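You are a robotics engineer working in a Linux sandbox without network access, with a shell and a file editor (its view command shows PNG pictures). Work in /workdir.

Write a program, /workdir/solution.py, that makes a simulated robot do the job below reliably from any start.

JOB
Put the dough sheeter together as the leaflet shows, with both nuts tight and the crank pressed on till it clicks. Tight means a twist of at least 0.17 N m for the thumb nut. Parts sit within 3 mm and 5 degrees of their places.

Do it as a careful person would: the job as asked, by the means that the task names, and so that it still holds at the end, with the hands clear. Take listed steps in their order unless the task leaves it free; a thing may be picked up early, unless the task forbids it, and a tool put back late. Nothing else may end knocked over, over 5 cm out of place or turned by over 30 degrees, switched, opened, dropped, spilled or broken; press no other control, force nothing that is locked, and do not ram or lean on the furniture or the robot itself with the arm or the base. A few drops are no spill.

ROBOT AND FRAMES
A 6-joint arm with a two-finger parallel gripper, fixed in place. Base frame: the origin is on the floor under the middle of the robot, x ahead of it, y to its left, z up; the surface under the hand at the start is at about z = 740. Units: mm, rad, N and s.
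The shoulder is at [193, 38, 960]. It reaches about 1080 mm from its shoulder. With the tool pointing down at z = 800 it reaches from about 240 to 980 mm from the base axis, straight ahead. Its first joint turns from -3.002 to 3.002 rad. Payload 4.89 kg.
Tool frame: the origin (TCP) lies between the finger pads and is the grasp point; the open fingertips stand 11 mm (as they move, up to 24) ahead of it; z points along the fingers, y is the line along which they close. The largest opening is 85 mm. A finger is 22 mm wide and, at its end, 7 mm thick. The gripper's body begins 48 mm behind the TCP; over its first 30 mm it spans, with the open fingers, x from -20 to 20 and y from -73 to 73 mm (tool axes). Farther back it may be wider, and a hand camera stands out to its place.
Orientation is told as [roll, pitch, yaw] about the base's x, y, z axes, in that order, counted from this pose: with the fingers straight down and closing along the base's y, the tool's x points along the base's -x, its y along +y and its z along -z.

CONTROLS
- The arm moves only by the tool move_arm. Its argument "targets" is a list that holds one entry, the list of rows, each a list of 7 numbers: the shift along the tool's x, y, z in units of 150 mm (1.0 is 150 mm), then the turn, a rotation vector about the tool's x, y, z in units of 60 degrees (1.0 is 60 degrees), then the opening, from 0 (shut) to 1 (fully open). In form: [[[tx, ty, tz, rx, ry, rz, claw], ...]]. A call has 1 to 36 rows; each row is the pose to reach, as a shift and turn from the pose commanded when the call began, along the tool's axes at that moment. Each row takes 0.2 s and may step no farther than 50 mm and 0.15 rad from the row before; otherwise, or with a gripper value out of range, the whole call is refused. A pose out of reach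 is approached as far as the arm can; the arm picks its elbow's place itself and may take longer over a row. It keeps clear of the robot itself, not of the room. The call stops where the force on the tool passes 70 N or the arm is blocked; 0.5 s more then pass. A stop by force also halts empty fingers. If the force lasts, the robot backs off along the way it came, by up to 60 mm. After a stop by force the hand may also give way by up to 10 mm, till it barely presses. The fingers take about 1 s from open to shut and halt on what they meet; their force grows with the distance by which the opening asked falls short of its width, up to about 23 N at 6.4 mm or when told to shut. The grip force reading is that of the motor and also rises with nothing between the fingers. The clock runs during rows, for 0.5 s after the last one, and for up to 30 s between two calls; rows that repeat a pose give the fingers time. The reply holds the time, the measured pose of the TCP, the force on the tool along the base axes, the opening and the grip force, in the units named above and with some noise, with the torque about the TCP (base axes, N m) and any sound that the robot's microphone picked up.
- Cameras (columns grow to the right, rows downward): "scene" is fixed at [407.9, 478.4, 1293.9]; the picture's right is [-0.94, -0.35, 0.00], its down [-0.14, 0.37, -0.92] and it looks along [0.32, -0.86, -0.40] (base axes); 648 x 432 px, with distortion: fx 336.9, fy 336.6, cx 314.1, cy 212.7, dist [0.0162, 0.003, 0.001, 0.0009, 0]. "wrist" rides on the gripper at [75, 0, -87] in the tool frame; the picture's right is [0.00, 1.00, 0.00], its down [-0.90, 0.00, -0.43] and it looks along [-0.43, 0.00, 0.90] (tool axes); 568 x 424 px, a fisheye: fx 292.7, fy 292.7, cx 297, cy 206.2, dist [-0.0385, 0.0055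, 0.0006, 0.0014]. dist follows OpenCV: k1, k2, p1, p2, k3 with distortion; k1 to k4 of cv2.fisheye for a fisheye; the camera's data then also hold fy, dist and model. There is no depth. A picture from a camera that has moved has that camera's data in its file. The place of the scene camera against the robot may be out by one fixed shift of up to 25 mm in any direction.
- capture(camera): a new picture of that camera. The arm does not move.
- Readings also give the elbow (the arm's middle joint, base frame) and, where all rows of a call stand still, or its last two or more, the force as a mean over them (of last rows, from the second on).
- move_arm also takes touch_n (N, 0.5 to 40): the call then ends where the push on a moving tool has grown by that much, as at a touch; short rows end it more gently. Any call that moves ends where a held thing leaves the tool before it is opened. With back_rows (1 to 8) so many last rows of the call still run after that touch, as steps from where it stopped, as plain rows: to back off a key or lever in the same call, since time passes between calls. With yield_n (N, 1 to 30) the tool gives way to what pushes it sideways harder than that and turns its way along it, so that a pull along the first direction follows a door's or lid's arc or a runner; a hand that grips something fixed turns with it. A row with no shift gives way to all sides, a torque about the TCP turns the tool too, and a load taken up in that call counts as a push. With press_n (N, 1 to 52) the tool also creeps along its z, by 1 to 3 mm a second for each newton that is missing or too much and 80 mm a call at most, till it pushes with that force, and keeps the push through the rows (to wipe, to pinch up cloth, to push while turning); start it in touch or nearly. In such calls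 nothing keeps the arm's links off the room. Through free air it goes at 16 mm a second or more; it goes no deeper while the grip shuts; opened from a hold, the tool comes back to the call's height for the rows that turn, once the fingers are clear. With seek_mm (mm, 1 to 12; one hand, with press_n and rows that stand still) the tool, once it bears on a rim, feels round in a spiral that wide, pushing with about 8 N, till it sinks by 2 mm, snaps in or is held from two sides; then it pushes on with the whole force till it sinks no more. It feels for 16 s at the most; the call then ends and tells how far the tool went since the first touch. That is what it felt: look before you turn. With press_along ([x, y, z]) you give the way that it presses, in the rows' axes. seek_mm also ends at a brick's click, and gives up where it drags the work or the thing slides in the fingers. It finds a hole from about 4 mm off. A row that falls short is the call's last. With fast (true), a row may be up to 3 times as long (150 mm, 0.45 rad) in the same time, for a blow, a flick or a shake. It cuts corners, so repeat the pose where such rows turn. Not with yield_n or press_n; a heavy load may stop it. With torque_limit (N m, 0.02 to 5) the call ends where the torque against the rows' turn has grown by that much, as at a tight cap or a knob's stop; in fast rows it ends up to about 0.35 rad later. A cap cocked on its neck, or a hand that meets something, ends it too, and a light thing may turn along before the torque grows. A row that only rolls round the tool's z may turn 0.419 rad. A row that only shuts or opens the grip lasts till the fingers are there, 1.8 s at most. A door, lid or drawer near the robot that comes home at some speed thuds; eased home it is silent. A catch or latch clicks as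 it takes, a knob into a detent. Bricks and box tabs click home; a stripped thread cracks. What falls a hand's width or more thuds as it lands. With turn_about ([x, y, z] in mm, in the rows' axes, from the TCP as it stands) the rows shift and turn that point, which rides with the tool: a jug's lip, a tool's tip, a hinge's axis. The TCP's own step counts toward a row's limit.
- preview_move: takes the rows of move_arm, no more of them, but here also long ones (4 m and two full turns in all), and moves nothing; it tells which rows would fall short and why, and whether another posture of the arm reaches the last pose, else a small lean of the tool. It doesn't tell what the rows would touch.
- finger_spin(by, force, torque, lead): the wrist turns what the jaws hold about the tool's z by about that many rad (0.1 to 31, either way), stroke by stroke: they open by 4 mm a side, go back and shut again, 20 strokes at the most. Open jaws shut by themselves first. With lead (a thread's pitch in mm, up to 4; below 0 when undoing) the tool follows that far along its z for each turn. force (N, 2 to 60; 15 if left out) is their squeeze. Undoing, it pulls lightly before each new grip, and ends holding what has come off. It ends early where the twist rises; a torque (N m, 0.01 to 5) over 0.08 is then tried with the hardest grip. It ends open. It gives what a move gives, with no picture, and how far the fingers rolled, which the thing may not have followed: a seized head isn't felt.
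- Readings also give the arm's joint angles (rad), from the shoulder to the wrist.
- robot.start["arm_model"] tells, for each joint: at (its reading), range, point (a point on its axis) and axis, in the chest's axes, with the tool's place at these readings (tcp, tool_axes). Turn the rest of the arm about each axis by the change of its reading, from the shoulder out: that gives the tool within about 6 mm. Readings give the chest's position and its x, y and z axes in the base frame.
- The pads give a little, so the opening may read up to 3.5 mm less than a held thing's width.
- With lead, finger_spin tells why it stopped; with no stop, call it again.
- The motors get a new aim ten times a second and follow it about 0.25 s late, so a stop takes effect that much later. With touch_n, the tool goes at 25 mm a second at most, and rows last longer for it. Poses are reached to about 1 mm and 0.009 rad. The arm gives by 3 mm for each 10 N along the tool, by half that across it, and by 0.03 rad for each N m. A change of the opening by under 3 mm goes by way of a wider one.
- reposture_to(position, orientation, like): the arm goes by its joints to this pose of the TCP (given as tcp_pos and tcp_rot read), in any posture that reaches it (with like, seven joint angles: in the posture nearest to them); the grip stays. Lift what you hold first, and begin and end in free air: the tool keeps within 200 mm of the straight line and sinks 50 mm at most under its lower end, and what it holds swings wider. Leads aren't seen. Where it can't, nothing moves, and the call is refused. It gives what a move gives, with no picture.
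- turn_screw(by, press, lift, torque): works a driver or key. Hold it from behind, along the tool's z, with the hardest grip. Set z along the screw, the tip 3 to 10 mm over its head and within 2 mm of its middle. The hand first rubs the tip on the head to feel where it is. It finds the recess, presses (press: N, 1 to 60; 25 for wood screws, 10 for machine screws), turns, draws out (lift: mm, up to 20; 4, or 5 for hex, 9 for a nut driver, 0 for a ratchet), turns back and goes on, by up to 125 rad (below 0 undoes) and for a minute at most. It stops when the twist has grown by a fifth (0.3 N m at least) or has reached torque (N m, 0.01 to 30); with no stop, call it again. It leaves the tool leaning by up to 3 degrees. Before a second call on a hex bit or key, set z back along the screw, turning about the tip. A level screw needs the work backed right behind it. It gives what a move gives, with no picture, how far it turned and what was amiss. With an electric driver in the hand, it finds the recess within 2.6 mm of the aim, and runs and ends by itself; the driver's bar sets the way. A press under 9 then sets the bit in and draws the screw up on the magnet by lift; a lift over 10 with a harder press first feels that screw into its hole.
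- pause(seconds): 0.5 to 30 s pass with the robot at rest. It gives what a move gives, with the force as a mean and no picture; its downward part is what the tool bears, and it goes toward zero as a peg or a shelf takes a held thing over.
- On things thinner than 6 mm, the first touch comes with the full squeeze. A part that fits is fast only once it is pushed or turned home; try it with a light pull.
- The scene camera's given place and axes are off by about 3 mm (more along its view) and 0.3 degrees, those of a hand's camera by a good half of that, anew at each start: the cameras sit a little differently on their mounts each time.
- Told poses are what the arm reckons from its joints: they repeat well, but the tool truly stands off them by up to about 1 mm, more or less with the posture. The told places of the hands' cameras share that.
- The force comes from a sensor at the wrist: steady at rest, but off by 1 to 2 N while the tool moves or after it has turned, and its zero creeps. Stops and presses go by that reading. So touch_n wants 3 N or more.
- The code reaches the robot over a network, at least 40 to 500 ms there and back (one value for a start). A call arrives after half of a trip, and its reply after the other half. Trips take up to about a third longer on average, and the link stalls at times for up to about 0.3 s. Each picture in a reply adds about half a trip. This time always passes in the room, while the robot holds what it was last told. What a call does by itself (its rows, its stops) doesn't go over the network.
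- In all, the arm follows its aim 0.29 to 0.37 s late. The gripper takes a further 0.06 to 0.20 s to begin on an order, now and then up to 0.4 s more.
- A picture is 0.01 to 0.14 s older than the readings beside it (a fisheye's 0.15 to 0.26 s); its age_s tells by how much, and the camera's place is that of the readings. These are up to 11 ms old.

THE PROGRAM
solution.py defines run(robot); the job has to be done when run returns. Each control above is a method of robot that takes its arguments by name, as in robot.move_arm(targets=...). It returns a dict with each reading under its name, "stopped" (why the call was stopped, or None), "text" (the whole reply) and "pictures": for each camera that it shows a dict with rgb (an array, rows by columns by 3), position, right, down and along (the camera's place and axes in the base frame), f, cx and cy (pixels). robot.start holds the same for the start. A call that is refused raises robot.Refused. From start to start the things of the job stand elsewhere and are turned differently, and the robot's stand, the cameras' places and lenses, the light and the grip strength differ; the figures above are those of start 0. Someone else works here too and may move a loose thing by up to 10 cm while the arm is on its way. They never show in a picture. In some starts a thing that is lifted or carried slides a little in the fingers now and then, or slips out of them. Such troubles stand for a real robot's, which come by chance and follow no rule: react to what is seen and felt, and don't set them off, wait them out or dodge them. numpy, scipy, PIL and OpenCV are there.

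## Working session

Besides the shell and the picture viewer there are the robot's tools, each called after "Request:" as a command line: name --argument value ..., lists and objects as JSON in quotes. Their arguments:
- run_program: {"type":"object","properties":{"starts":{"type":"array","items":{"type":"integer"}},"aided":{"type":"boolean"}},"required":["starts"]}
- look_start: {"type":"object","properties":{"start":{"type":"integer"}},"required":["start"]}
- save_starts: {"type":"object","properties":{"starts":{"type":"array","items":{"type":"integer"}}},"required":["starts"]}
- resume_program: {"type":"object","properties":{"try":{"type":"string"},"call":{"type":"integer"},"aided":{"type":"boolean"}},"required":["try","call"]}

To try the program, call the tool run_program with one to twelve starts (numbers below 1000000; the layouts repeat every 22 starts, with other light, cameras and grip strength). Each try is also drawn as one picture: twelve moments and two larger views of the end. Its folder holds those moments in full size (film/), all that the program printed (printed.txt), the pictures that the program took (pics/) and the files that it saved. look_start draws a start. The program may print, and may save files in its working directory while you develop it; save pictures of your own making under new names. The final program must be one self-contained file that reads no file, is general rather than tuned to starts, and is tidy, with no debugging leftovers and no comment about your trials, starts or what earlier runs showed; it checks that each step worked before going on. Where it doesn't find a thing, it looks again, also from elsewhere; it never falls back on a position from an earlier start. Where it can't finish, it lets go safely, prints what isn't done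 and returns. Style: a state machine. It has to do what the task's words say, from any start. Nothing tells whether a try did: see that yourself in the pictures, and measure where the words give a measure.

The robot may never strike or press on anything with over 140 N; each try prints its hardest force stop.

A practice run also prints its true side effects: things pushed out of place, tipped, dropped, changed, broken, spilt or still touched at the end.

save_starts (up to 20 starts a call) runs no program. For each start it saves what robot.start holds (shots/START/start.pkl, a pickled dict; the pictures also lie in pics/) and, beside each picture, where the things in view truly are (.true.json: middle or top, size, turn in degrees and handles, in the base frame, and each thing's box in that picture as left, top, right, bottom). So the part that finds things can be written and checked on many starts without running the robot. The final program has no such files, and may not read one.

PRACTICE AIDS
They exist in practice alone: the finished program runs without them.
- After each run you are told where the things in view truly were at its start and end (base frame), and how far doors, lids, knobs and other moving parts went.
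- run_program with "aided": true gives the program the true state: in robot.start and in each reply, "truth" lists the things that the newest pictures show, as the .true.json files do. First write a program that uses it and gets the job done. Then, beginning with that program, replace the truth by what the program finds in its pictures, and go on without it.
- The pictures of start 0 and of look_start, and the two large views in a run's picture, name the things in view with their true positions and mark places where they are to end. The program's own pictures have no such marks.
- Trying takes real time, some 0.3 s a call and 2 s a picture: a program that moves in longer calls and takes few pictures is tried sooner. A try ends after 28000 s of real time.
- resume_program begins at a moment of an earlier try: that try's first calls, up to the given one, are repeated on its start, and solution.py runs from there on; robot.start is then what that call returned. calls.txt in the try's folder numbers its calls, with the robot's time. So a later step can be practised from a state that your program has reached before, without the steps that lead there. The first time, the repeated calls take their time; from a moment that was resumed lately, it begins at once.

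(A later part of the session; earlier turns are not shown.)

View /workdir/v/m.png

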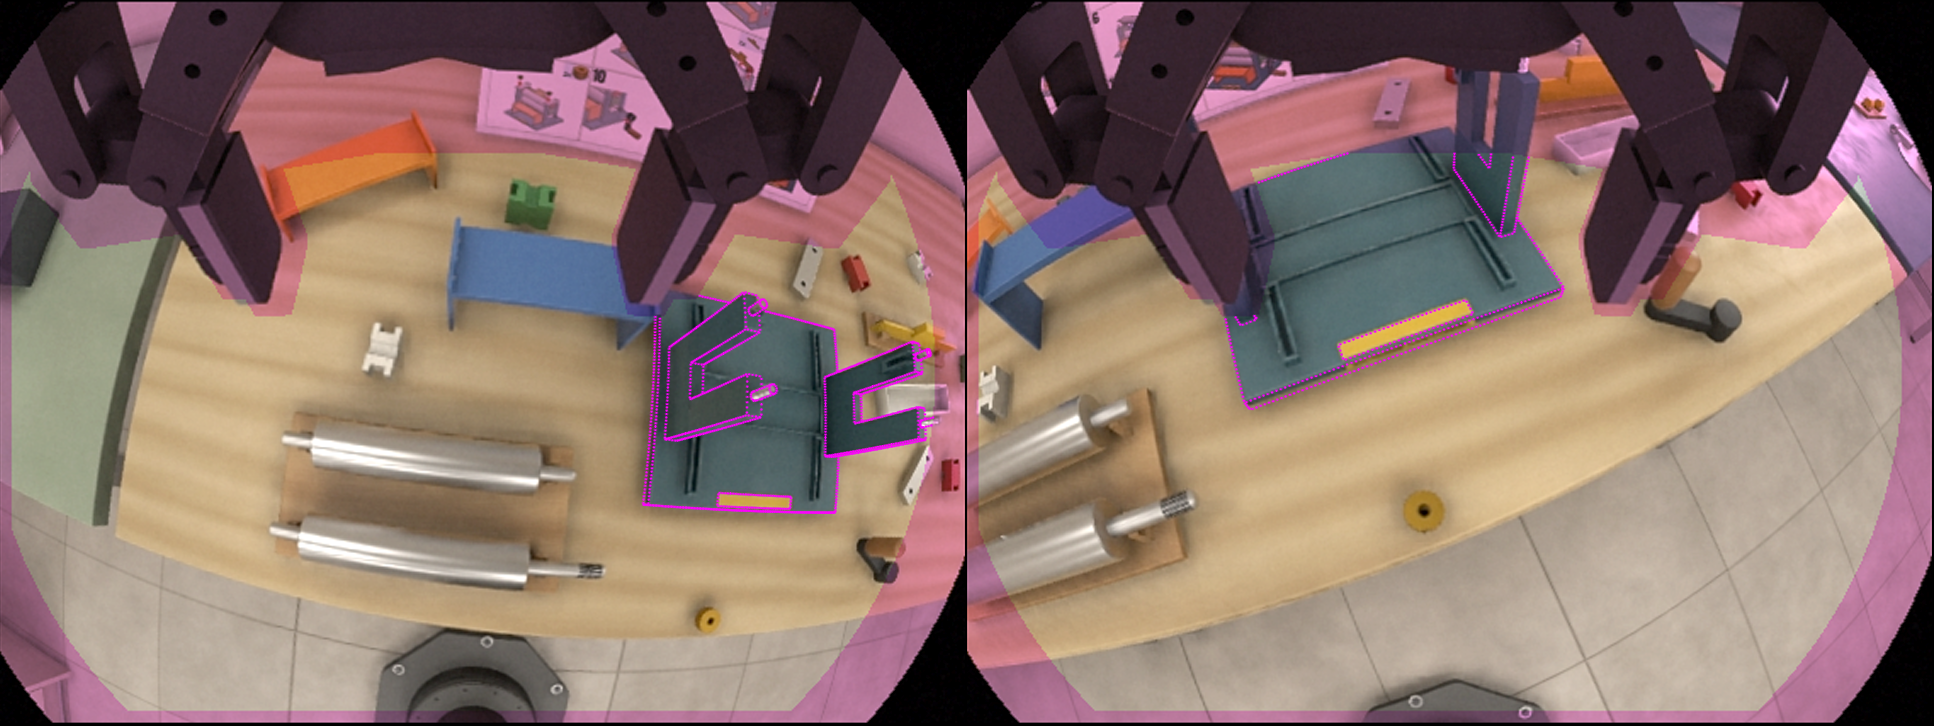

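```bash
cd /workdir/dev; wc -l src/*.py; cat src/1_geometry.py src/2_things.py
```

```text
  199 src/1_geometry.py
  230 src/2_things.py
  271 src/3_vision.py
  158 src/4_arm.py
  118 src/5_room.py
  115 src/6_planner.py
 1091 total
"""Puts the dough sheeter together as its leaflet shows.

The hand's camera finds every thing by its colour and then fits the edges of its shape to the
picture. A planner chooses grips that are in reach and clear of the things around. A state machine
(class Assembly) takes the parts in the leaflet's order and checks each by sight and by touch.

Units are mm, N and degrees. A pose is a 4 x 4 matrix. The frame's axes are: x to the right as seen
from its yellow label, y to the back, z up from the table.
"""
import itertools
from dataclasses import dataclass, field
from functools import cached_property

import cv2
import numpy as np
from scipy.spatial.transform import Rotation

# --------------------------------------------------------------------------------------- geometry

X, Y, Z = np.eye(3)
SAME = np.eye(4)
inverse = np.linalg.inv
norm = np.linalg.norm


def shift(vector):
    pose = np.eye(4)
    pose[:3, 3] = vector
    return pose


def turn(axis, degrees):
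    pose = np.eye(4)
    pose[:3, :3] = cv2.Rodrigues(np.radians(degrees) * np.asarray(axis, float))[0]
    return pose


def twist(step):
    """The pose that shifts by step[:3] and turns by the rotation vector step[3:]."""
    return shift(step[:3]) @ turn(step[3:], 1)


def about(pivot, motion):
    """A motion that is given in the pivot's axes, as a motion in the base's axes."""
    return pivot @ motion @ inverse(pivot)


def origin(pose):
    return pose[:3, 3]


def rotation_vector(pose):
    return Rotation.from_matrix(pose[:3, :3]).as_rotvec(degrees=True)


def apply(pose, points):
    return np.asarray(points) @ pose[:3, :3].T + pose[:3, 3]


def apart(first, second):
    """The distance and the angle between two poses."""
    return norm(origin(first) - origin(second)), norm(rotation_vector(inverse(first) @ second))


def wrap(degrees):
    return (degrees + 180) % 360 - 180


@dataclass
class Boxes:
    """A set of boxes, each turned in its own way."""
    centres: np.ndarray
    axes: np.ndarray
    halves: np.ndarray

    @staticmethod
    def between(limits):
        """From rows of (x0, x1, y0, y1, z0, z1)."""
        limits = np.reshape(limits, (-1, 3, 2)).astype(float)
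        return Boxes(limits.mean(2), np.tile(np.eye(3), (len(limits), 1, 1)), np.ptp(limits, axis=2) / 2)

    @staticmethod
    def joined(sets):
        return Boxes(*(np.concatenate(column) for column in zip(*((s.centres, s.axes, s.halves) for s in sets))))

    def at(self, pose):
        return Boxes(apply(pose, self.centres), pose[:3, :3] @ self.axes, self.halves)

    def lattice(self, fractions):
        """For each box, the points at these fractions of its half sizes."""
        steps = np.array(list(itertools.product(fractions, repeat=3)))
        return self.centres[:, None] + (steps * self.halves[:, None]) @ self.axes.transpose(0, 2, 1)

    @cached_property
    def spans(self):
        return np.einsum("nij,nj->ni", abs(self.axes), self.halves)

    def gap(self, other, enough=25.0):
        """The least gap to the other boxes along a separating axis; below 0 where they overlap."""
        offsets = other.centres[None] - self.centres[:, None]
        mine, theirs = np.nonzero((abs(offsets) - self.spans[:, None] - other.spans[None]).max(2) < enough)
        if not len(mine):
            return enough
        a, b = self.axes[mine].transpose(0, 2, 1), other.axes[theirs].transpose(0, 2, 1)
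        axes = np.concatenate([a, b, np.cross(a[:, :, None], b[:, None]).reshape(-1, 9, 3) + 1e-9], axis=1)
        axes /= norm(axes, axis=2, keepdims=True)
        gaps = (abs(axes @ offsets[mine, theirs, :, None])
                - abs(axes @ self.axes[mine]) @ self.halves[mine, :, None]
                - abs(axes @ other.axes[theirs]) @ other.halves[theirs, :, None])
        return min(enough, gaps.max(1).min())


class Shape:
    """A solid of boxes and cylinders along the axes, with the edges that a camera sees on it.

    Boxes are (x0, x1, y0, y1, z0, z1); the smooth ones show no edges. Cylinders and holes are
    (one end, other end, radius). Lines are further edges, as pairs of points.
    """

    def __init__(self, boxes=(), cylinders=(), holes=(), lines=(), smooth=(), spacing=2.0):
        self.spacing = spacing
        self.limits = np.sort(np.reshape([*boxes, *smooth], (-1, 3, 2)).astype(float))
        self.cylinders = [self._rod(*cylinder) for cylinder in cylinders]
        around = [np.c_[a - r * (1 - abs(axis)), a + length * axis + r * (1 - abs(axis))]
                  for a, axis, length, r in self.cylinders]
        self.hull = Boxes.between([*self.limits, *around])
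        self.corners = self.hull.lattice((-1, 1)).reshape(-1, 3)
        self.middle = (self.corners.min(0) + self.corners.max(0)) / 2
        self.radius = norm(self.corners - self.middle, axis=1).max()
        holes = [self._rod(*hole) for hole in holes]
        edges = [self._line(a, b) for a, b in lines]
        edges += [self._box_edges(limits, holes) for limits in self.limits[:len(boxes)]]
        edges += [self._rims(*cylinder) for cylinder in self.cylinders]
        for hole in holes:
            rims = self._rims(*hole)
            edges.append(rims[(abs(rims[:, None, :3] - self.hull.centres) <= self.hull.halves).all(2).any(1)])
        self.fixed_edges = np.vstack(edges)

    @staticmethod
    def _rod(a, b, radius):
        along = np.subtract(b, a, dtype=float)
        return np.array(a, float), along / norm(along), norm(along), radius

    def _line(self, a, b):
        """Rows of (point, direction) along a line."""
        along = np.subtract(b, a, dtype=float)
        count = max(1, int(norm(along) / self.spacing))
        points = a + np.outer((np.arange(count) + 0.5) / count, along)
        return np.c_[points, np.tile(along / norm(along), (count, 1))]

    def _rims(self, start, axis, length, radius):
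        count = max(12, int(2 * np.pi * radius / self.spacing))
        angles = (np.arange(count) + 0.5) * 2 * np.pi / count
        out = np.outer(np.cos(angles), np.roll(axis, 1)) + np.outer(np.sin(angles), np.roll(axis, 2))
        return np.vstack([np.c_[start + end * axis + radius * out, np.cross(axis, out)] for end in (0, length)])

    def _box_edges(self, limits, holes):
        """The box's edges, less those that lie flush with another box or in a hole."""
        pairs = itertools.combinations(itertools.product(*limits), 2)
        edges = np.vstack([self._line(a, b) for a, b in pairs if np.not_equal(a, b).sum() == 1])
        points, u, v = edges[:, :3], np.roll(edges[:, 3:], 1, 1), np.roll(edges[:, 3:], 2, 1)
        probes = np.array([points + 0.05 * (i * u + j * v) for i in (1, -1) for j in (1, -1)])[:, :, None]
        filled = ((probes > self.limits[..., 0]) & (probes < self.limits[..., 1])).all(3).any(2)
        keep = filled.sum(0) % 2 == 1
        for start, axis, _, radius in holes:
            keep &= norm(np.cross(points - start, axis), axis=1) > radius
        return edges[keep]

    def hides(self, points, eye, margin=-0.15):
        """For each point, whether the solid (grown by the margin) lies between it and the eye."""
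        rays = eye - points + 1e-9
        low = (self.limits[..., 0] - margin - points[:, None]) / rays[:, None]
        high = (self.limits[..., 1] + margin - points[:, None]) / rays[:, None]
        spans = [(np.minimum(low, high).max(2).T, np.maximum(low, high).min(2).T)]
        for start, axis, length, radius in self.cylinders:
            across, heading = np.cross(points - start, axis), np.cross(rays, axis)
            square = (heading ** 2).sum(1)
            nearest = -(across * heading).sum(1) / square
            half = np.sqrt(np.maximum(nearest ** 2 - ((across ** 2).sum(1) - (radius + margin) ** 2) / square, 0))
            ends = (np.array([[-margin], [length + margin]]) - (points - start) @ axis) / (rays @ axis)
            spans.append((np.maximum(nearest - half, ends.min(0)), np.minimum(nearest + half, ends.max(0))))
        enter, leave = (np.vstack(column) for column in zip(*spans))
        return ((leave > np.maximum(enter, 0)) & (enter < 1)).any(0)

    def edges(self, eye):
        """Rows of (point, direction) on the edges and outlines that are seen from the eye."""
        edges = [self.fixed_edges]
        for start, axis, length, radius in self.cylinders:
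            side = np.cross(axis, eye - start)
            ratio = radius / max(norm(side), 1e-9)
            if ratio < 1:
                side /= norm(side)
                for sign in (1, -1):
                    foot = start + radius * (ratio * np.cross(side, axis) + sign * np.sqrt(1 - ratio ** 2) * side)
                    edges.append(self._line(foot, foot + length * axis))
        edges = np.vstack(edges)
        return edges[~self.hides(edges[:, :3], eye)]


# ------------------------------------------------------------------------------------- the things

TABLE_TOP = 740.0


@dataclass(eq=False)
class Grip:
    tool: np.ndarray  # the tool's pose in the part's axes
    width: float
    cost: float


@dataclass(eq=False)
class Kind:
    """What is known of a kind of thing before it is seen."""
    name: str
    colour: str
    shape: Shape
    symmetries: list = field(default_factory=lambda: [SAME])
    pinches: tuple = ()  # (closing axis, width, point between the pads, fingertips' reach beyond it, cost)
    toppled: tuple = ()  # the turns that it can rest in, other than upright
    stand: Shape = None  # what it is delivered on, in its own axes
    patch: Boxes = None  # where to look for its colour, if not all over
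    mark: tuple = None  # (colour, points) that tell its ends apart
    travel: float = 0.0  # how far it goes in its guides before it is seated
    fall: float = 0.0  # how much of that it may slide by itself, where the hand can't follow

    @cached_property
    def rests(self):
        """Its poses over a point of the table; the first is the one it is delivered in."""
        lowest = (self.stand or self.shape).corners[:, 2].min()
        return [shift(-lowest * Z)] + [shift(-apply(way, self.shape.corners)[:, 2].min() * Z) @ way
                                       for way in self.toppled]

    @cached_property
    def alike(self):
        """The motions that leave it as it is: its symmetries, about its middle."""
        return [about(shift(self.shape.middle), way) for way in self.symmetries]

    def reversible(self, rest):
        """Whether, resting so, it looks the same end for end."""
        return any(np.allclose((turn(Z, 180) @ rest)[:3, :3], (rest @ way)[:3, :3]) for way in self.symmetries)

    @cached_property
    def grips(self):
        """Each pinch from every side on which the hand is clear of the part itself."""
        grips = []
        for (axis, width, point, reach, cost), sign in itertools.product(self.pinches, (1, -1)):
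            for angle in range(0, 360, 15):
                along = apply(turn(axis, angle), np.roll(axis, 1))
                tool = shift(point + (reach - fingertip(width)) * along)
                tool[:3, :3] = np.c_[np.cross(sign * axis, along), sign * axis, along]
                if hand(width + 4).at(tool).gap(self.shape.hull) > 1:
                    grips.append(Grip(tool, width, cost))
        return grips


def mirrored(*boxes):
    """The boxes and their mirror images in x."""
    return [(sign * box[0], sign * box[1], *box[2:]) for box in boxes for sign in (1, -1)]


def fourfold(x0, x1, y0, y1, z0, z1):
    """The box and its mirror images in x and y."""
    return mirrored((x0, x1, y0, y1, z0, z1), (x0, x1, -y0, -y1, z0, z1))


def outline(*corners):
    return list(zip(corners, corners[1:] + corners[:1]))


def turns(axis, step):
    return [turn(axis, angle) for angle in range(0, 360, step)]


def both_ways(poses):
    return [turn(Z, angle) @ pose for angle in (0, 180) for pose in poses]


def table_kind(name, colour, height):
    deck = height - 12
    shape = Shape([*mirrored((75, 78, -29, 29, 0, height)), (-75, 75, -29, 29, deck - 8, deck)], spacing=3)
    pinches = [(Y, 58, (x, 0, deck - 4), 16, abs(x) / 10) for x in (0, 12, -12)]
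    return Kind(name, colour, shape, turns(Z, 180), pinches, (turn(X, 90), turn(X, 180)), travel=8)


def block_kind(name, colour, height, grooves, depth, travel, fall):
    shape = Shape([(-12, 12, -14.4, 14.4, 0, height), *fourfold(6.75, 12, 14.4, 21, 0, height)],
                  holes=[((-12, 0, z), (12, 0, z), 6.3) for z in grooves],
                  lines=[((-12, y, z), (12, y, z)) for z in grooves for y in (-6.3, 6.3)], spacing=1.5)
    middle = (0, 0, height / 2)
    pinches = [(X, 24, (0, 0, height - 7), depth - 7, 0), (X, 24, middle, 5, 1), (Y, 42, middle, 5, 1),
               (Y, 42, (0, 0, height - 7), 4, 2), (Z, height, middle, 5, 1)]
    toppled = [turn(Y, 90), turn(X, 90)]
    if len(grooves) == 2:
        return Kind(name, colour, shape, both_ways(turns(X, 180)), pinches, toppled, travel=travel, fall=fall)
    return Kind(name, colour, shape, turns(Z, 180), pinches, toppled + [turn(X, 180)], travel=travel, fall=fall)


def roller_kind(name, shaft_end, bare, travel, fall):
    shape = Shape(cylinders=[((-85, 0, 0), (85, 0, 0), 20), ((-116, 0, 0), (-85, 0, 0), 6),
                             ((85, 0, 0), (shaft_end, 0, 0), 6)], spacing=3)
    cradle = Shape([(-108, 108, -38, 38, -34, -23), *mirrored((87, 99, -16, 16, -23, 0))])
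    symmetries = turns(X, 5) if shaft_end > 116 else both_ways(turns(X, 5))
    kind = Kind(name, "pale", shape, symmetries, toppled=[SAME], stand=cradle,
                mark=("grey", [(x, 0, 0) for x in bare]), travel=travel, fall=fall)
    kind.grips = [Grip(shift((x, 0, fingertip(40) - reach)) @ way, 40, cost + abs(x) / 6)
                  for reach, cost in ((13, 0), (8, 1)) for x in (0, 12, -12) for way in both_ways([turn(X, 180)])]
    return kind


def fingertip(opening):
    """How far the fingertips stand ahead of the TCP."""
    return float(np.interp(opening, (25, 40, 60, 85), (24, 23, 19, 11)))


def hand(opening):
    """The gripper and its camera in the tool's axes."""
    tip, inner = fingertip(opening), opening / 2
    boxes = [(-20, 20, -38, 38, -96, -48), (-38, 38, -38, 38, -200, -90),
             (62, 100, -16, 16, -122, -85), (-58, 62, -18, 18, -135, -82)]
    for sign in (1, -1):
        boxes += [(-11, 11, sign * inner, sign * (inner + 7), tip - 38, tip),
                  (-11, 11, sign * inner, sign * (inner + 13), tip - 45, tip - 8),
                  (-19.5, 19.5, sign * max(inner - 8, 9), sign * (inner + 32), tip - 62, tip - 42),
                  (-19.5, 19.5, sign * 9, sign * (63 + opening / 8.5), -96, tip - 55)]
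    return Boxes.between(boxes)


UPRIGHT_X, STUD_Y = 99, -29
FRAME = Kind("frame", "teal", Shape(
    [(-115, 115, -100, 100, 1, 13), *mirrored((93, 105, -42, 42, 13, 60)), *fourfold(93, 105, 15.2, 42, 60, 148)],
    cylinders=[((x, y, 148), (x, y, top), 3) for x in (UPRIGHT_X, -UPRIGHT_X)
               for y, top in ((STUD_Y, 170), (-STUD_Y, 163))],
    lines=outline((-45, -97, 14.3), (45, -97, 14.3), (45, -85, 14.3), (-45, -85, 14.3)),
    smooth=[*mirrored((87, 92.9, 23, 34, 112, 147)), *fourfold(71, 82, 23, 89, 13, 22), (-84, 84, -23, 23, 0, 19)],
    spacing=3), mark=("yellow", [(x, -91, 14) for x in (-35, -12, 12, 35)]))
LEAFLET_LEAN = shift(2 * Z) @ turn(X, -29)
LEAFLET = Kind("leaflet", "pale", Shape([(-210, 210, 0, 1, 0, 297)], spacing=8),
               patch=Boxes.between((-210, 210, 0, 120, 0, 2)).at(inverse(LEAFLET_LEAN)),
               stand=Shape([(-220, 220, -8, 150, 0, 310)]))
LEAFLET.rests = [LEAFLET_LEAN]

FLOUR_PAN = Kind(
    "flour pan", "pale",
    Shape([(-80, 80, -19, 19, 0, 22)], lines=outline((-78, -17, 22), (78, -17, 22), (78, 17, 22), (-78, 17, 22)),
          spacing=3),
    turns(Z, 180),
    [(Y, 38, (x, 0, 15), 6, abs(x) / 10) for x in (0, 14, -14)] + [(Z, 22, (0, 0, 11), 0, 2)],
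    [turn(X, 90), turn(X, 180)], travel=5)
TAKE_OFF_TABLE = table_kind("take-off table", "orange", 64)
FEED_TABLE = table_kind("feed table", "blue", 98)
BED_BLOCK = block_kind("bed block", "pale", 22, grooves=[22], depth=11, travel=88, fall=10)
GAP_BLOCK = block_kind("gap block", "green", 43, grooves=[0, 43], depth=18, travel=66, fall=0)
TOP_BLOCK = block_kind("top block", "red", 21, grooves=[0], depth=9, travel=23, fall=10)
DRIVE_ROLLER = roller_kind("drive roller", 150, bare=(124, 130, 136, 142), travel=72, fall=12)
PLAIN_ROLLER = roller_kind("plain roller", 116, bare=(-109, -102, 102, 109), travel=29, fall=0)
FINGER_GUARD = Kind(
    "finger guard", "yellow", Shape([(-92, 92, -1.5, 1.5, 0, 30), (-25, 25, -6, 6, 26, 52)], spacing=3),
    turns(Z, 180), [(Y, 12, (0, 0, 42), 7, 0), (X, 50, (0, 0, 43), 3, 2)], [turn(X, 90)],
    stand=Shape([(-85, 85, -18, 18, -10, 0), *mirrored((54, 66, -9, 9, 0, 10))]), travel=33)
CAP_BAR = Kind(
    "cap bar", "pale",
    Shape([(-12, 12, -42, 42, 0, 12)], holes=[((0, y, 0), (0, y, 12), 3.7) for y in (STUD_Y, -STUD_Y)], spacing=1.5),
    both_ways(turns(Y, 180)), [(X, 24, (0, 0, 7), 5, 0), (X, 24, (0, 0, 9), 0, 1), (Z, 12, (0, 0, 6), 0, 1)],
    [turn(Y, 90)], travel=22)
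THUMB_NUT = Kind(
    "thumb nut", "yellow",
    Shape(cylinders=[((0, 0, 4.4), (0, 0, 16), 11.8), ((0, 0, 0), (0, 0, 4.4), 7)],
          holes=[((0, 0, 0), (0, 0, 16), 3.4)], spacing=1.5),
    turns(Z, 15), [(Y, 23.6, (0, 0, 10), 6, 0), (Y, 23.6, (0, 0, 11), 2, 1)], [turn(X, 180)], travel=10)
CRANK = Kind(
    "crank", "dark",
    Shape([(0, 56, -8, 8, 0, 12)], cylinders=[((0, 0, 0), (0, 0, 23), 13), ((56, 0, 14), (56, 0, 65), 10.5)]),
    pinches=[(Y, 26, (0, 0, 14), 5, 0)], patch=Boxes.between([(-12, 12, -12, 12, 0, 23), (0, 46, -8, 8, 0, 12)]),
    travel=18)


@dataclass(eq=False)
class Step:
    """One part of the leaflet and its seat, in the frame's axes."""
    name: str
    kind: Kind
    seat: np.ndarray


def one(kind, seat):
    return [Step(kind.name, kind, seat)]


def pair(kind, y, z):
    return [Step(f"{side} {kind.name}", kind, shift((x, y, z)))
            for side, x in (("left", -UPRIGHT_X), ("right", UPRIGHT_X))]


STEPS = [*one(FLOUR_PAN, shift((0, 0, 14))),
         *one(TAKE_OFF_TABLE, shift((0, -56, 14))),
         *one(FEED_TABLE, shift((0, 56, 14))),
         *pair(BED_BLOCK, 0, 60),
         *one(DRIVE_ROLLER, shift((0, 0, 82))),
         *pair(GAP_BLOCK, 0, 82),
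         *one(PLAIN_ROLLER, shift((0, 0, 125))),
         *one(FINGER_GUARD, shift((0, 28.5, 114))),
         *pair(TOP_BLOCK, 0, 125),
         *pair(CAP_BAR, 0, 148),
         *pair(THUMB_NUT, STUD_Y, 160),
         *one(CRANK, shift((132, 0, 82)) @ turn(Y, 90))]


@dataclass(eq=False)
class Thing:
    """A thing of the room, as last seen."""
    kind: Kind
    pose: np.ndarray
    score: float = 0.0
    handled: bool = False  # once it has been in the hand, it may rest in any way

    @property
    def middle(self):
        return apply(self.pose, self.kind.shape.middle)

    @property
    def hull(self):
        return self.kind.shape.hull.at(self.pose)

    def hides(self, points, eye):
        local = inverse(self.pose)
        return self.kind.shape.hides(apply(local, points), apply(local, eye), margin=0.3)
```

```bash
cd /workdir/dev; cat src/3_vision.py
```

```text
# ----------------------------------------------------------------------------------------- vision

WOOD = np.array([200.0, 165.0, 115.0])  # pictures are balanced so that the table has this colour
ANY_HUE = (-180, 180)
COLOURS = {  # ranges of hue, saturation and brightness
    "wood": [((26, 46), (0.27, 0.56), (85, 999)), ((26, 62), (0.2, 0.45), (190, 999))],
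    "pale": [((-20, 80), (0, 0.25), (85, 999)), (ANY_HUE, (0, 0.12), (150, 999))],
    "grey": [(ANY_HUE, (0, 0.27), (0, 999))],
    "dark": [(ANY_HUE, (0, 0.36), (0, 125))],
    "teal": [((130, 212), (0.1, 1), (15, 999))],
    "blue": [((208, 250), (0.3, 1), (30, 999))],
    "green": [((75, 140), (0.28, 1), (20, 999))],
    "red": [((-20, 14), (0.42, 1), (40, 999))],
    "orange": [((14, 31), (0.6, 1), (70, 999)), ((14, 36), (0.52, 1), (195, 999))],
    "yellow": [((32, 65), (0.54, 1), (50, 999))],
}
EDGE_WAYS = 8  # edges are sorted into so many directions
ON_TABLE = np.array([20, 20, 0, 0, 0, 20.0])  # how freely a fit may shift and turn a thing


def hue_saturation_value(image):
    return cv2.split(cv2.cvtColor(image.astype(np.float32), cv2.COLOR_RGB2HSV))


class Camera:
    """What all pictures of the hand's camera share: its place on the tool and its colour cast."""

    def __init__(self, data, tool):
        pose = shift(data["position"])
        pose[:3, :3] = Rotation.from_matrix(np.c_[data["right"], data["down"], data["along"]]).as_matrix()
        self.mount = inverse(tool) @ pose
        hue, saturation, value = hue_saturation_value(cv2.blur(data["rgb"], (5, 5)))
        warm = (hue > 20) & (hue < 50) & (saturation < 0.6) & (value > 0.6 * np.percentile(value, 80))
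        wood = warm & (saturation > 0.75 * np.percentile(saturation[warm], 90))
        self.gains = WOOD / np.median(data["rgb"][wood], axis=0)


class Picture:
    """A picture of the hand's camera."""

    def __init__(self, data, tool, opening, camera):
        self.data, self.tool, self.camera = data, tool, camera
        self.image = cv2.GaussianBlur((data["rgb"] * camera.gains).astype(np.float32), (0, 0), 0.7)
        self.size = np.array(self.image.shape[1::-1])
        self.free = np.zeros(self.image.shape[:2], np.float32)  # 1 where the hand isn't in the way
        cv2.circle(self.free, (int(data["cx"]), int(data["cy"])), int(0.97 * data["f"]), 1, -1)
        cv2.rectangle(self.free, (0, 0), tuple(self.size - 1), 0, 6)
        body = hand(opening).at(tool)
        for points in body.lattice((-1, 0, 1))[hand(opening).centres[:, 2] > -80]:
            cv2.fillConvexPoly(self.free, cv2.convexHull(self.project(points).astype(np.int32)), 0)
        self.free = cv2.erode(self.free, np.ones((7, 7)))
        self.masks = {}

    @property
    def pose(self):
        return self.tool @ self.camera.mount

    def project(self, points):
        local = apply(inverse(self.pose), points)
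        off_axis = np.maximum(norm(local[..., :2], axis=-1), 1e-9)
        angle = np.arctan2(off_axis, local[..., 2])
        scale = angle * np.polyval([*self.data["dist"][::-1], 1], angle ** 2) / off_axis
        return local[..., :2] * scale[..., None] * (self.data["f"], self.data["fy"]) + (self.data["cx"], self.data["cy"])

    @staticmethod
    def sample(layer, pixels, how=cv2.INTER_LINEAR):
        """The layer's values at rows of pixels, 0 beyond the picture."""
        return cv2.remap(layer, pixels.astype(np.float32), None, how)

    def shows(self, points, others=()):
        """For each point, whether it is in view, with neither the hand nor the other things before it."""
        if not len(points):
            return np.zeros(0, bool)
        seen = self.sample(self.free, self.project(points)[None])[0] > 0.5
        for other in others:
            seen[seen] = ~other.hides(points[seen], origin(self.pose))
        return seen

    def mask(self, colour):
        if colour not in self.masks:
            hue, saturation, value = hue_saturation_value(self.image)
            inside = [((hue - first) % 360 <= last - first) & (weakest <= saturation) & (saturation <= strongest)
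                      & (darkest <= value) & (value <= brightest)
                      for (first, last), (weakest, strongest), (darkest, brightest) in COLOURS[colour]]
            self.masks[colour] = np.any(inside, axis=0).astype(np.float32)
        return self.masks[colour]

    def colours(self, colour, points, others=()):
        """For those of the points that are in view, whether they have the colour."""
        return list(self.sample(self.mask(colour), self.project(points)[None])[0][self.shows(points, others)])

    @cached_property
    def edge_distances(self):
        """For each direction, every pixel's distance from the nearest edge that runs in it."""
        slopes = np.stack([cv2.Sobel(self.image, -1, 1, 0), cv2.Sobel(self.image, -1, 0, 1)])
        steepest = (slopes ** 2).sum(0).argmax(2)[None, :, :, None]
        across, down = np.take_along_axis(slopes, steepest, 3)[..., 0]
        least = max(20, 2.5 * np.median(np.hypot(across, down)[self.free > 0]))
        edges = cv2.Canny(across.astype(np.int16), down.astype(np.int16), least, 1.8 * least, L2gradient=True) > 0
        ways = np.arctan2(down, across)
        blank = [~edges | (abs(np.sin(ways - np.pi * k / EDGE_WAYS)) > 0.42) for k in range(EDGE_WAYS)]
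        return np.array([cv2.distanceTransform(b.astype(np.uint8), cv2.DIST_L2, 3).clip(0, 99) for b in blank],
                        np.float16)

    def outline(self, shape, pose, others=()):
        """The shape's edges in view: their points, their pixels and their normals in the picture."""
        edges = shape.edges(apply(inverse(pose), origin(self.pose)))
        points = apply(pose, edges[:, :3])
        pixels = self.project(points)
        along = self.project(apply(pose, edges[:, :3] + edges[:, 3:])) - pixels
        lengths = norm(along, axis=1)
        keep = self.shows(points, others) & (lengths * norm(points - origin(self.pose), axis=1) > 0.2 * self.data["f"])
        return points[keep], pixels[keep], along[keep, ::-1] * (1, -1) / lengths[keep, None]

    def slopes(self, points, normals):
        """How many pixels each point goes along its normal for 1 mm along x, y and z."""
        return ((self.project(points + np.eye(3)[:, None]) - self.project(points)) * normals).sum(2).T

    def nearest_edges(self, pixels, normals, reach):
        """How far along each normal the best edge within reach lies, and how strong it is."""
        steps = np.arange(-reach - 1, reach + 1.01, 0.5)
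        lines = pixels[:, None] + normals[:, None] * steps[:, None]
        beside = (normals[:, ::-1] * (1, -1))[:, None]
        profiles = sum(self.sample(self.image, lines + k * beside, cv2.INTER_CUBIC) for k in (-1, 0, 1)) / 3
        slopes = norm(profiles[:, 2:] - profiles[:, :-2], axis=2)
        before, here, after, steps = slopes[:, :-2], slopes[:, 1:-1], slopes[:, 2:], steps[2:-2]
        peaks = here * ((here >= before) & (here > after))
        best = (np.arange(len(pixels)), (np.sqrt(peaks) * np.exp(-0.6 * (steps / reach) ** 2)).argmax(1))
        bend = np.minimum(before[best] - 2 * here[best] + after[best], -1e-6)
        return steps[best[1]] + np.clip(0.25 * (before[best] - after[best]) / bend, -0.5, 0.5), peaks[best]


def motion_slopes(points, slopes, pivot):
    """Picture.slopes for the six ways in which a body can shift and turn about the pivot."""
    slopes = slopes @ pivot[:3, :3]
    return np.c_[slopes, np.radians(np.cross(apply(inverse(pivot), points), slopes))]


def fit(shape, pose, pictures, freedom, others=(), pivot=None, reaches=(3, 2, 2, 1.5), mount_freedom=(0,) * 6):
    """Moves the pose until the shape's edges lie on those of the pictures.

    The freedom tells how far the pose may be off, along and about the pivot's axes. With a
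    mount_freedom, the camera's place on the tool is set right in the same go.
    """
    pivot = shift(apply(pose, shape.middle)) if pivot is None else pivot
    scales = np.r_[freedom, mount_freedom]
    total = np.zeros(12)
    for reach in reaches:
        stiffness, pull = np.eye(12), -total
        for picture in pictures:
            points, pixels, normals = picture.outline(shape, pose, others)
            if len(points):
                offsets, strengths = picture.nearest_edges(pixels, normals, reach)
                weights = np.clip((strengths - 3) / 15, 0, 1) / (1 + (3 * offsets / reach) ** 2) ** 2
                slopes = picture.slopes(points, normals)
                rows = np.c_[motion_slopes(points, slopes, pivot), -motion_slopes(points, slopes, picture.pose)] * scales
                stiffness += rows.T @ (rows * weights[:, None])
                pull += rows.T @ (offsets * weights)
        step = np.linalg.solve(stiffness, pull)
        total += step
        pose = about(pivot, twist(step[:6] * scales[:6])) @ pose
        pictures[0].camera.mount = pictures[0].camera.mount @ twist(step[6:] * scales[6:])
    return pose


def likeness(kind, pose, pictures, others=()):
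    """How well the pictures show such a thing at this pose, from 0 to 1: by its edges and its colours."""
    patch = kind.patch or kind.shape.hull
    sizes = patch.halves.prod(1)
    inner = apply(pose, np.vstack(patch.lattice((-0.6, 0, 0.6))[sizes > sizes.max() / 8]))
    on_edge, in_colour, marked = [False] * 5, [0.0], [0.5]
    for picture in pictures:
        _, pixels, normals = picture.outline(kind.shape, pose, others)
        if len(pixels):
            offsets, strengths = picture.nearest_edges(pixels, normals, 3)
            on_edge += list((abs(offsets) < 1) & (strengths > 6))
        in_colour += picture.colours(kind.colour, inner, others)
        if kind.mark:
            marked += picture.colours(kind.mark[0], apply(pose, kind.mark[1]), others)
    return np.mean(on_edge) * min(1, np.mean(in_colour) / 0.6) * min(1, 0.3 + np.mean(marked))


def best_pictures(thing, pictures, others=(), count=3):
    """The pictures that show most of the thing from near by."""
    points = apply(thing.pose, thing.kind.shape.corners)
    worth = [picture.shows(points, others).mean() ** 2 / norm(thing.middle - origin(picture.pose))
             for picture in pictures]
    return [pictures[k] for k in np.argsort(worth)[::-1][:count] if worth[k] >= 0.4 * max(worth)]


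class Chart:
    """A square piece of the table, as a grid onto which pictures are laid."""

    def __init__(self, centre, half, cell=3.0):
        self.cell, self.corner = cell, np.asarray(centre[:2]) - half
        steps = np.arange(0, 2 * half, cell)
        self.places = self.corner + np.stack(np.meshgrid(steps, steps), -1)

    def cells(self, points):
        return np.round((np.asarray(points)[..., :2] - self.corner) / self.cell).astype(np.int32)

    def share(self, colour, pictures, height):
        """For each cell at this height, how far the pictures show the colour; steep views count most."""
        points = np.dstack([self.places, np.full(self.places.shape[:2], height)])
        votes, weights = 0, 1e-3
        for picture in pictures:
            rays, pixels = origin(picture.pose) - points, picture.project(points)
            weight = picture.sample(picture.free, pixels) * (rays[..., 2] / norm(rays, axis=2)) ** 8
            votes = votes + weight * picture.sample(picture.mask(colour), pixels)
            weights = weights + weight
        return (votes / weights).astype(np.float32)


def colour_guesses(kind, rest, pictures, chart, count, allowed):
    """The poses at which a thing resting so would best cover a patch of its colour."""
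    patch = (kind.patch or kind.shape.hull).at(rest)
    share = chart.share(kind.colour, pictures, np.average(patch.centres[:, 2], weights=patch.halves.prod(1)))
    stencil = Chart((0, 0), chart.cell * int(norm(patch.lattice((-1, 1))[..., :2], axis=2).max() / chart.cell + 7),
                    chart.cell)
    headings = np.arange(0, 360, 10)
    scores = []
    for heading in headings:
        inside = np.zeros(stencil.places.shape[:2], np.float32)
        for corners in patch.at(turn(Z, heading)).lattice((-1, 1)):
            cv2.fillConvexPoly(inside, cv2.convexHull(stencil.cells(corners)), 1)
        around = cv2.dilate(inside, np.ones((9, 9))) - cv2.dilate(inside, np.ones((3, 3)))
        scores.append(cv2.filter2D(share, -1, inside / inside.sum() - around / around.sum(),
                                   borderType=cv2.BORDER_CONSTANT))
    scores = np.array(scores) * allowed
    guesses = []
    while len(guesses) < count and scores.max() > 0.15:
        heading, row, column = np.unravel_index(scores.argmax(), scores.shape)
        guesses.append((shift((*chart.places[row, column], 0)) @ turn(Z, headings[heading]) @ rest, scores.max()))
        scores[:, norm(chart.places - chart.places[row, column], axis=2) < np.clip(kind.shape.radius, 25, 50)] = 0
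    return guesses


def edge_guesses(shape, pose, pictures, pivot, span, count=2):
    """The poses that lay most edges on edges, of those shifted in the pivot's xy plane and turned about its z."""
    step = max(1.5, shape.radius / 70)
    shifts = step * np.array(list(itertools.product(range(-6, 7), repeat=2)))
    guesses = []
    for angle in np.linspace(-span, span, 1 + 2 * round(np.radians(span) * shape.radius / (1.3 * step))):
        turned = about(pivot, turn(Z, angle)) @ pose
        hits = [np.zeros((3, len(shifts)))]
        for picture in pictures:
            points, pixels, normals = (column[::2] for column in picture.outline(shape, turned))
            moves = np.stack([picture.project(points + axis) - pixels for axis in pivot[:3, :2].T], 1)
            spots = np.clip(np.round(pixels[:, None] + shifts @ moves), 0, picture.size - 1).astype(int)
            ways = np.round(np.arctan2(normals[:, 1], normals[:, 0]) * EDGE_WAYS / np.pi).astype(int) % EDGE_WAYS
            hits.append(np.maximum(0, 1 - picture.edge_distances[ways[:, None], spots[..., 1], spots[..., 0]] / 3.5))
        scores = np.vstack(hits).mean(0)
        guesses.append((scores.max(), shift(pivot[:3, :2] @ shifts[scores.argmax()]) @ turned))
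    return [pose for _, pose in sorted(guesses, key=lambda guess: -guess[0])[:count]]


def find(kind, rests, pictures, chart, count, allowed=True, others=()):
    """Things of this kind that the pictures may show on the chart, the likeliest first."""
    found = []
    for rest in rests:
        for guess, contrast in colour_guesses(kind, rest, pictures, chart, count, allowed):
            best = best_pictures(Thing(kind, guess), pictures, others)
            pivot, span = shift(apply(guess, kind.shape.middle)), min(90, 2200 / kind.shape.radius)
            ends = [guess] if kind.reversible(rest) else [guess, about(pivot, turn(Z, 180)) @ guess]
            poses = [fit(kind.shape, pose, best, ON_TABLE, others)
                     for end in ends for pose in edge_guesses(kind.shape, end, best[:2], pivot, span)]
            things = [Thing(kind, pose, likeness(kind, pose, best, others) * min(1, 0.5 + contrast)) for pose in poses]
            found.append(max(things, key=lambda thing: thing.score))
    return sorted(found, key=lambda thing: -thing.score)
```

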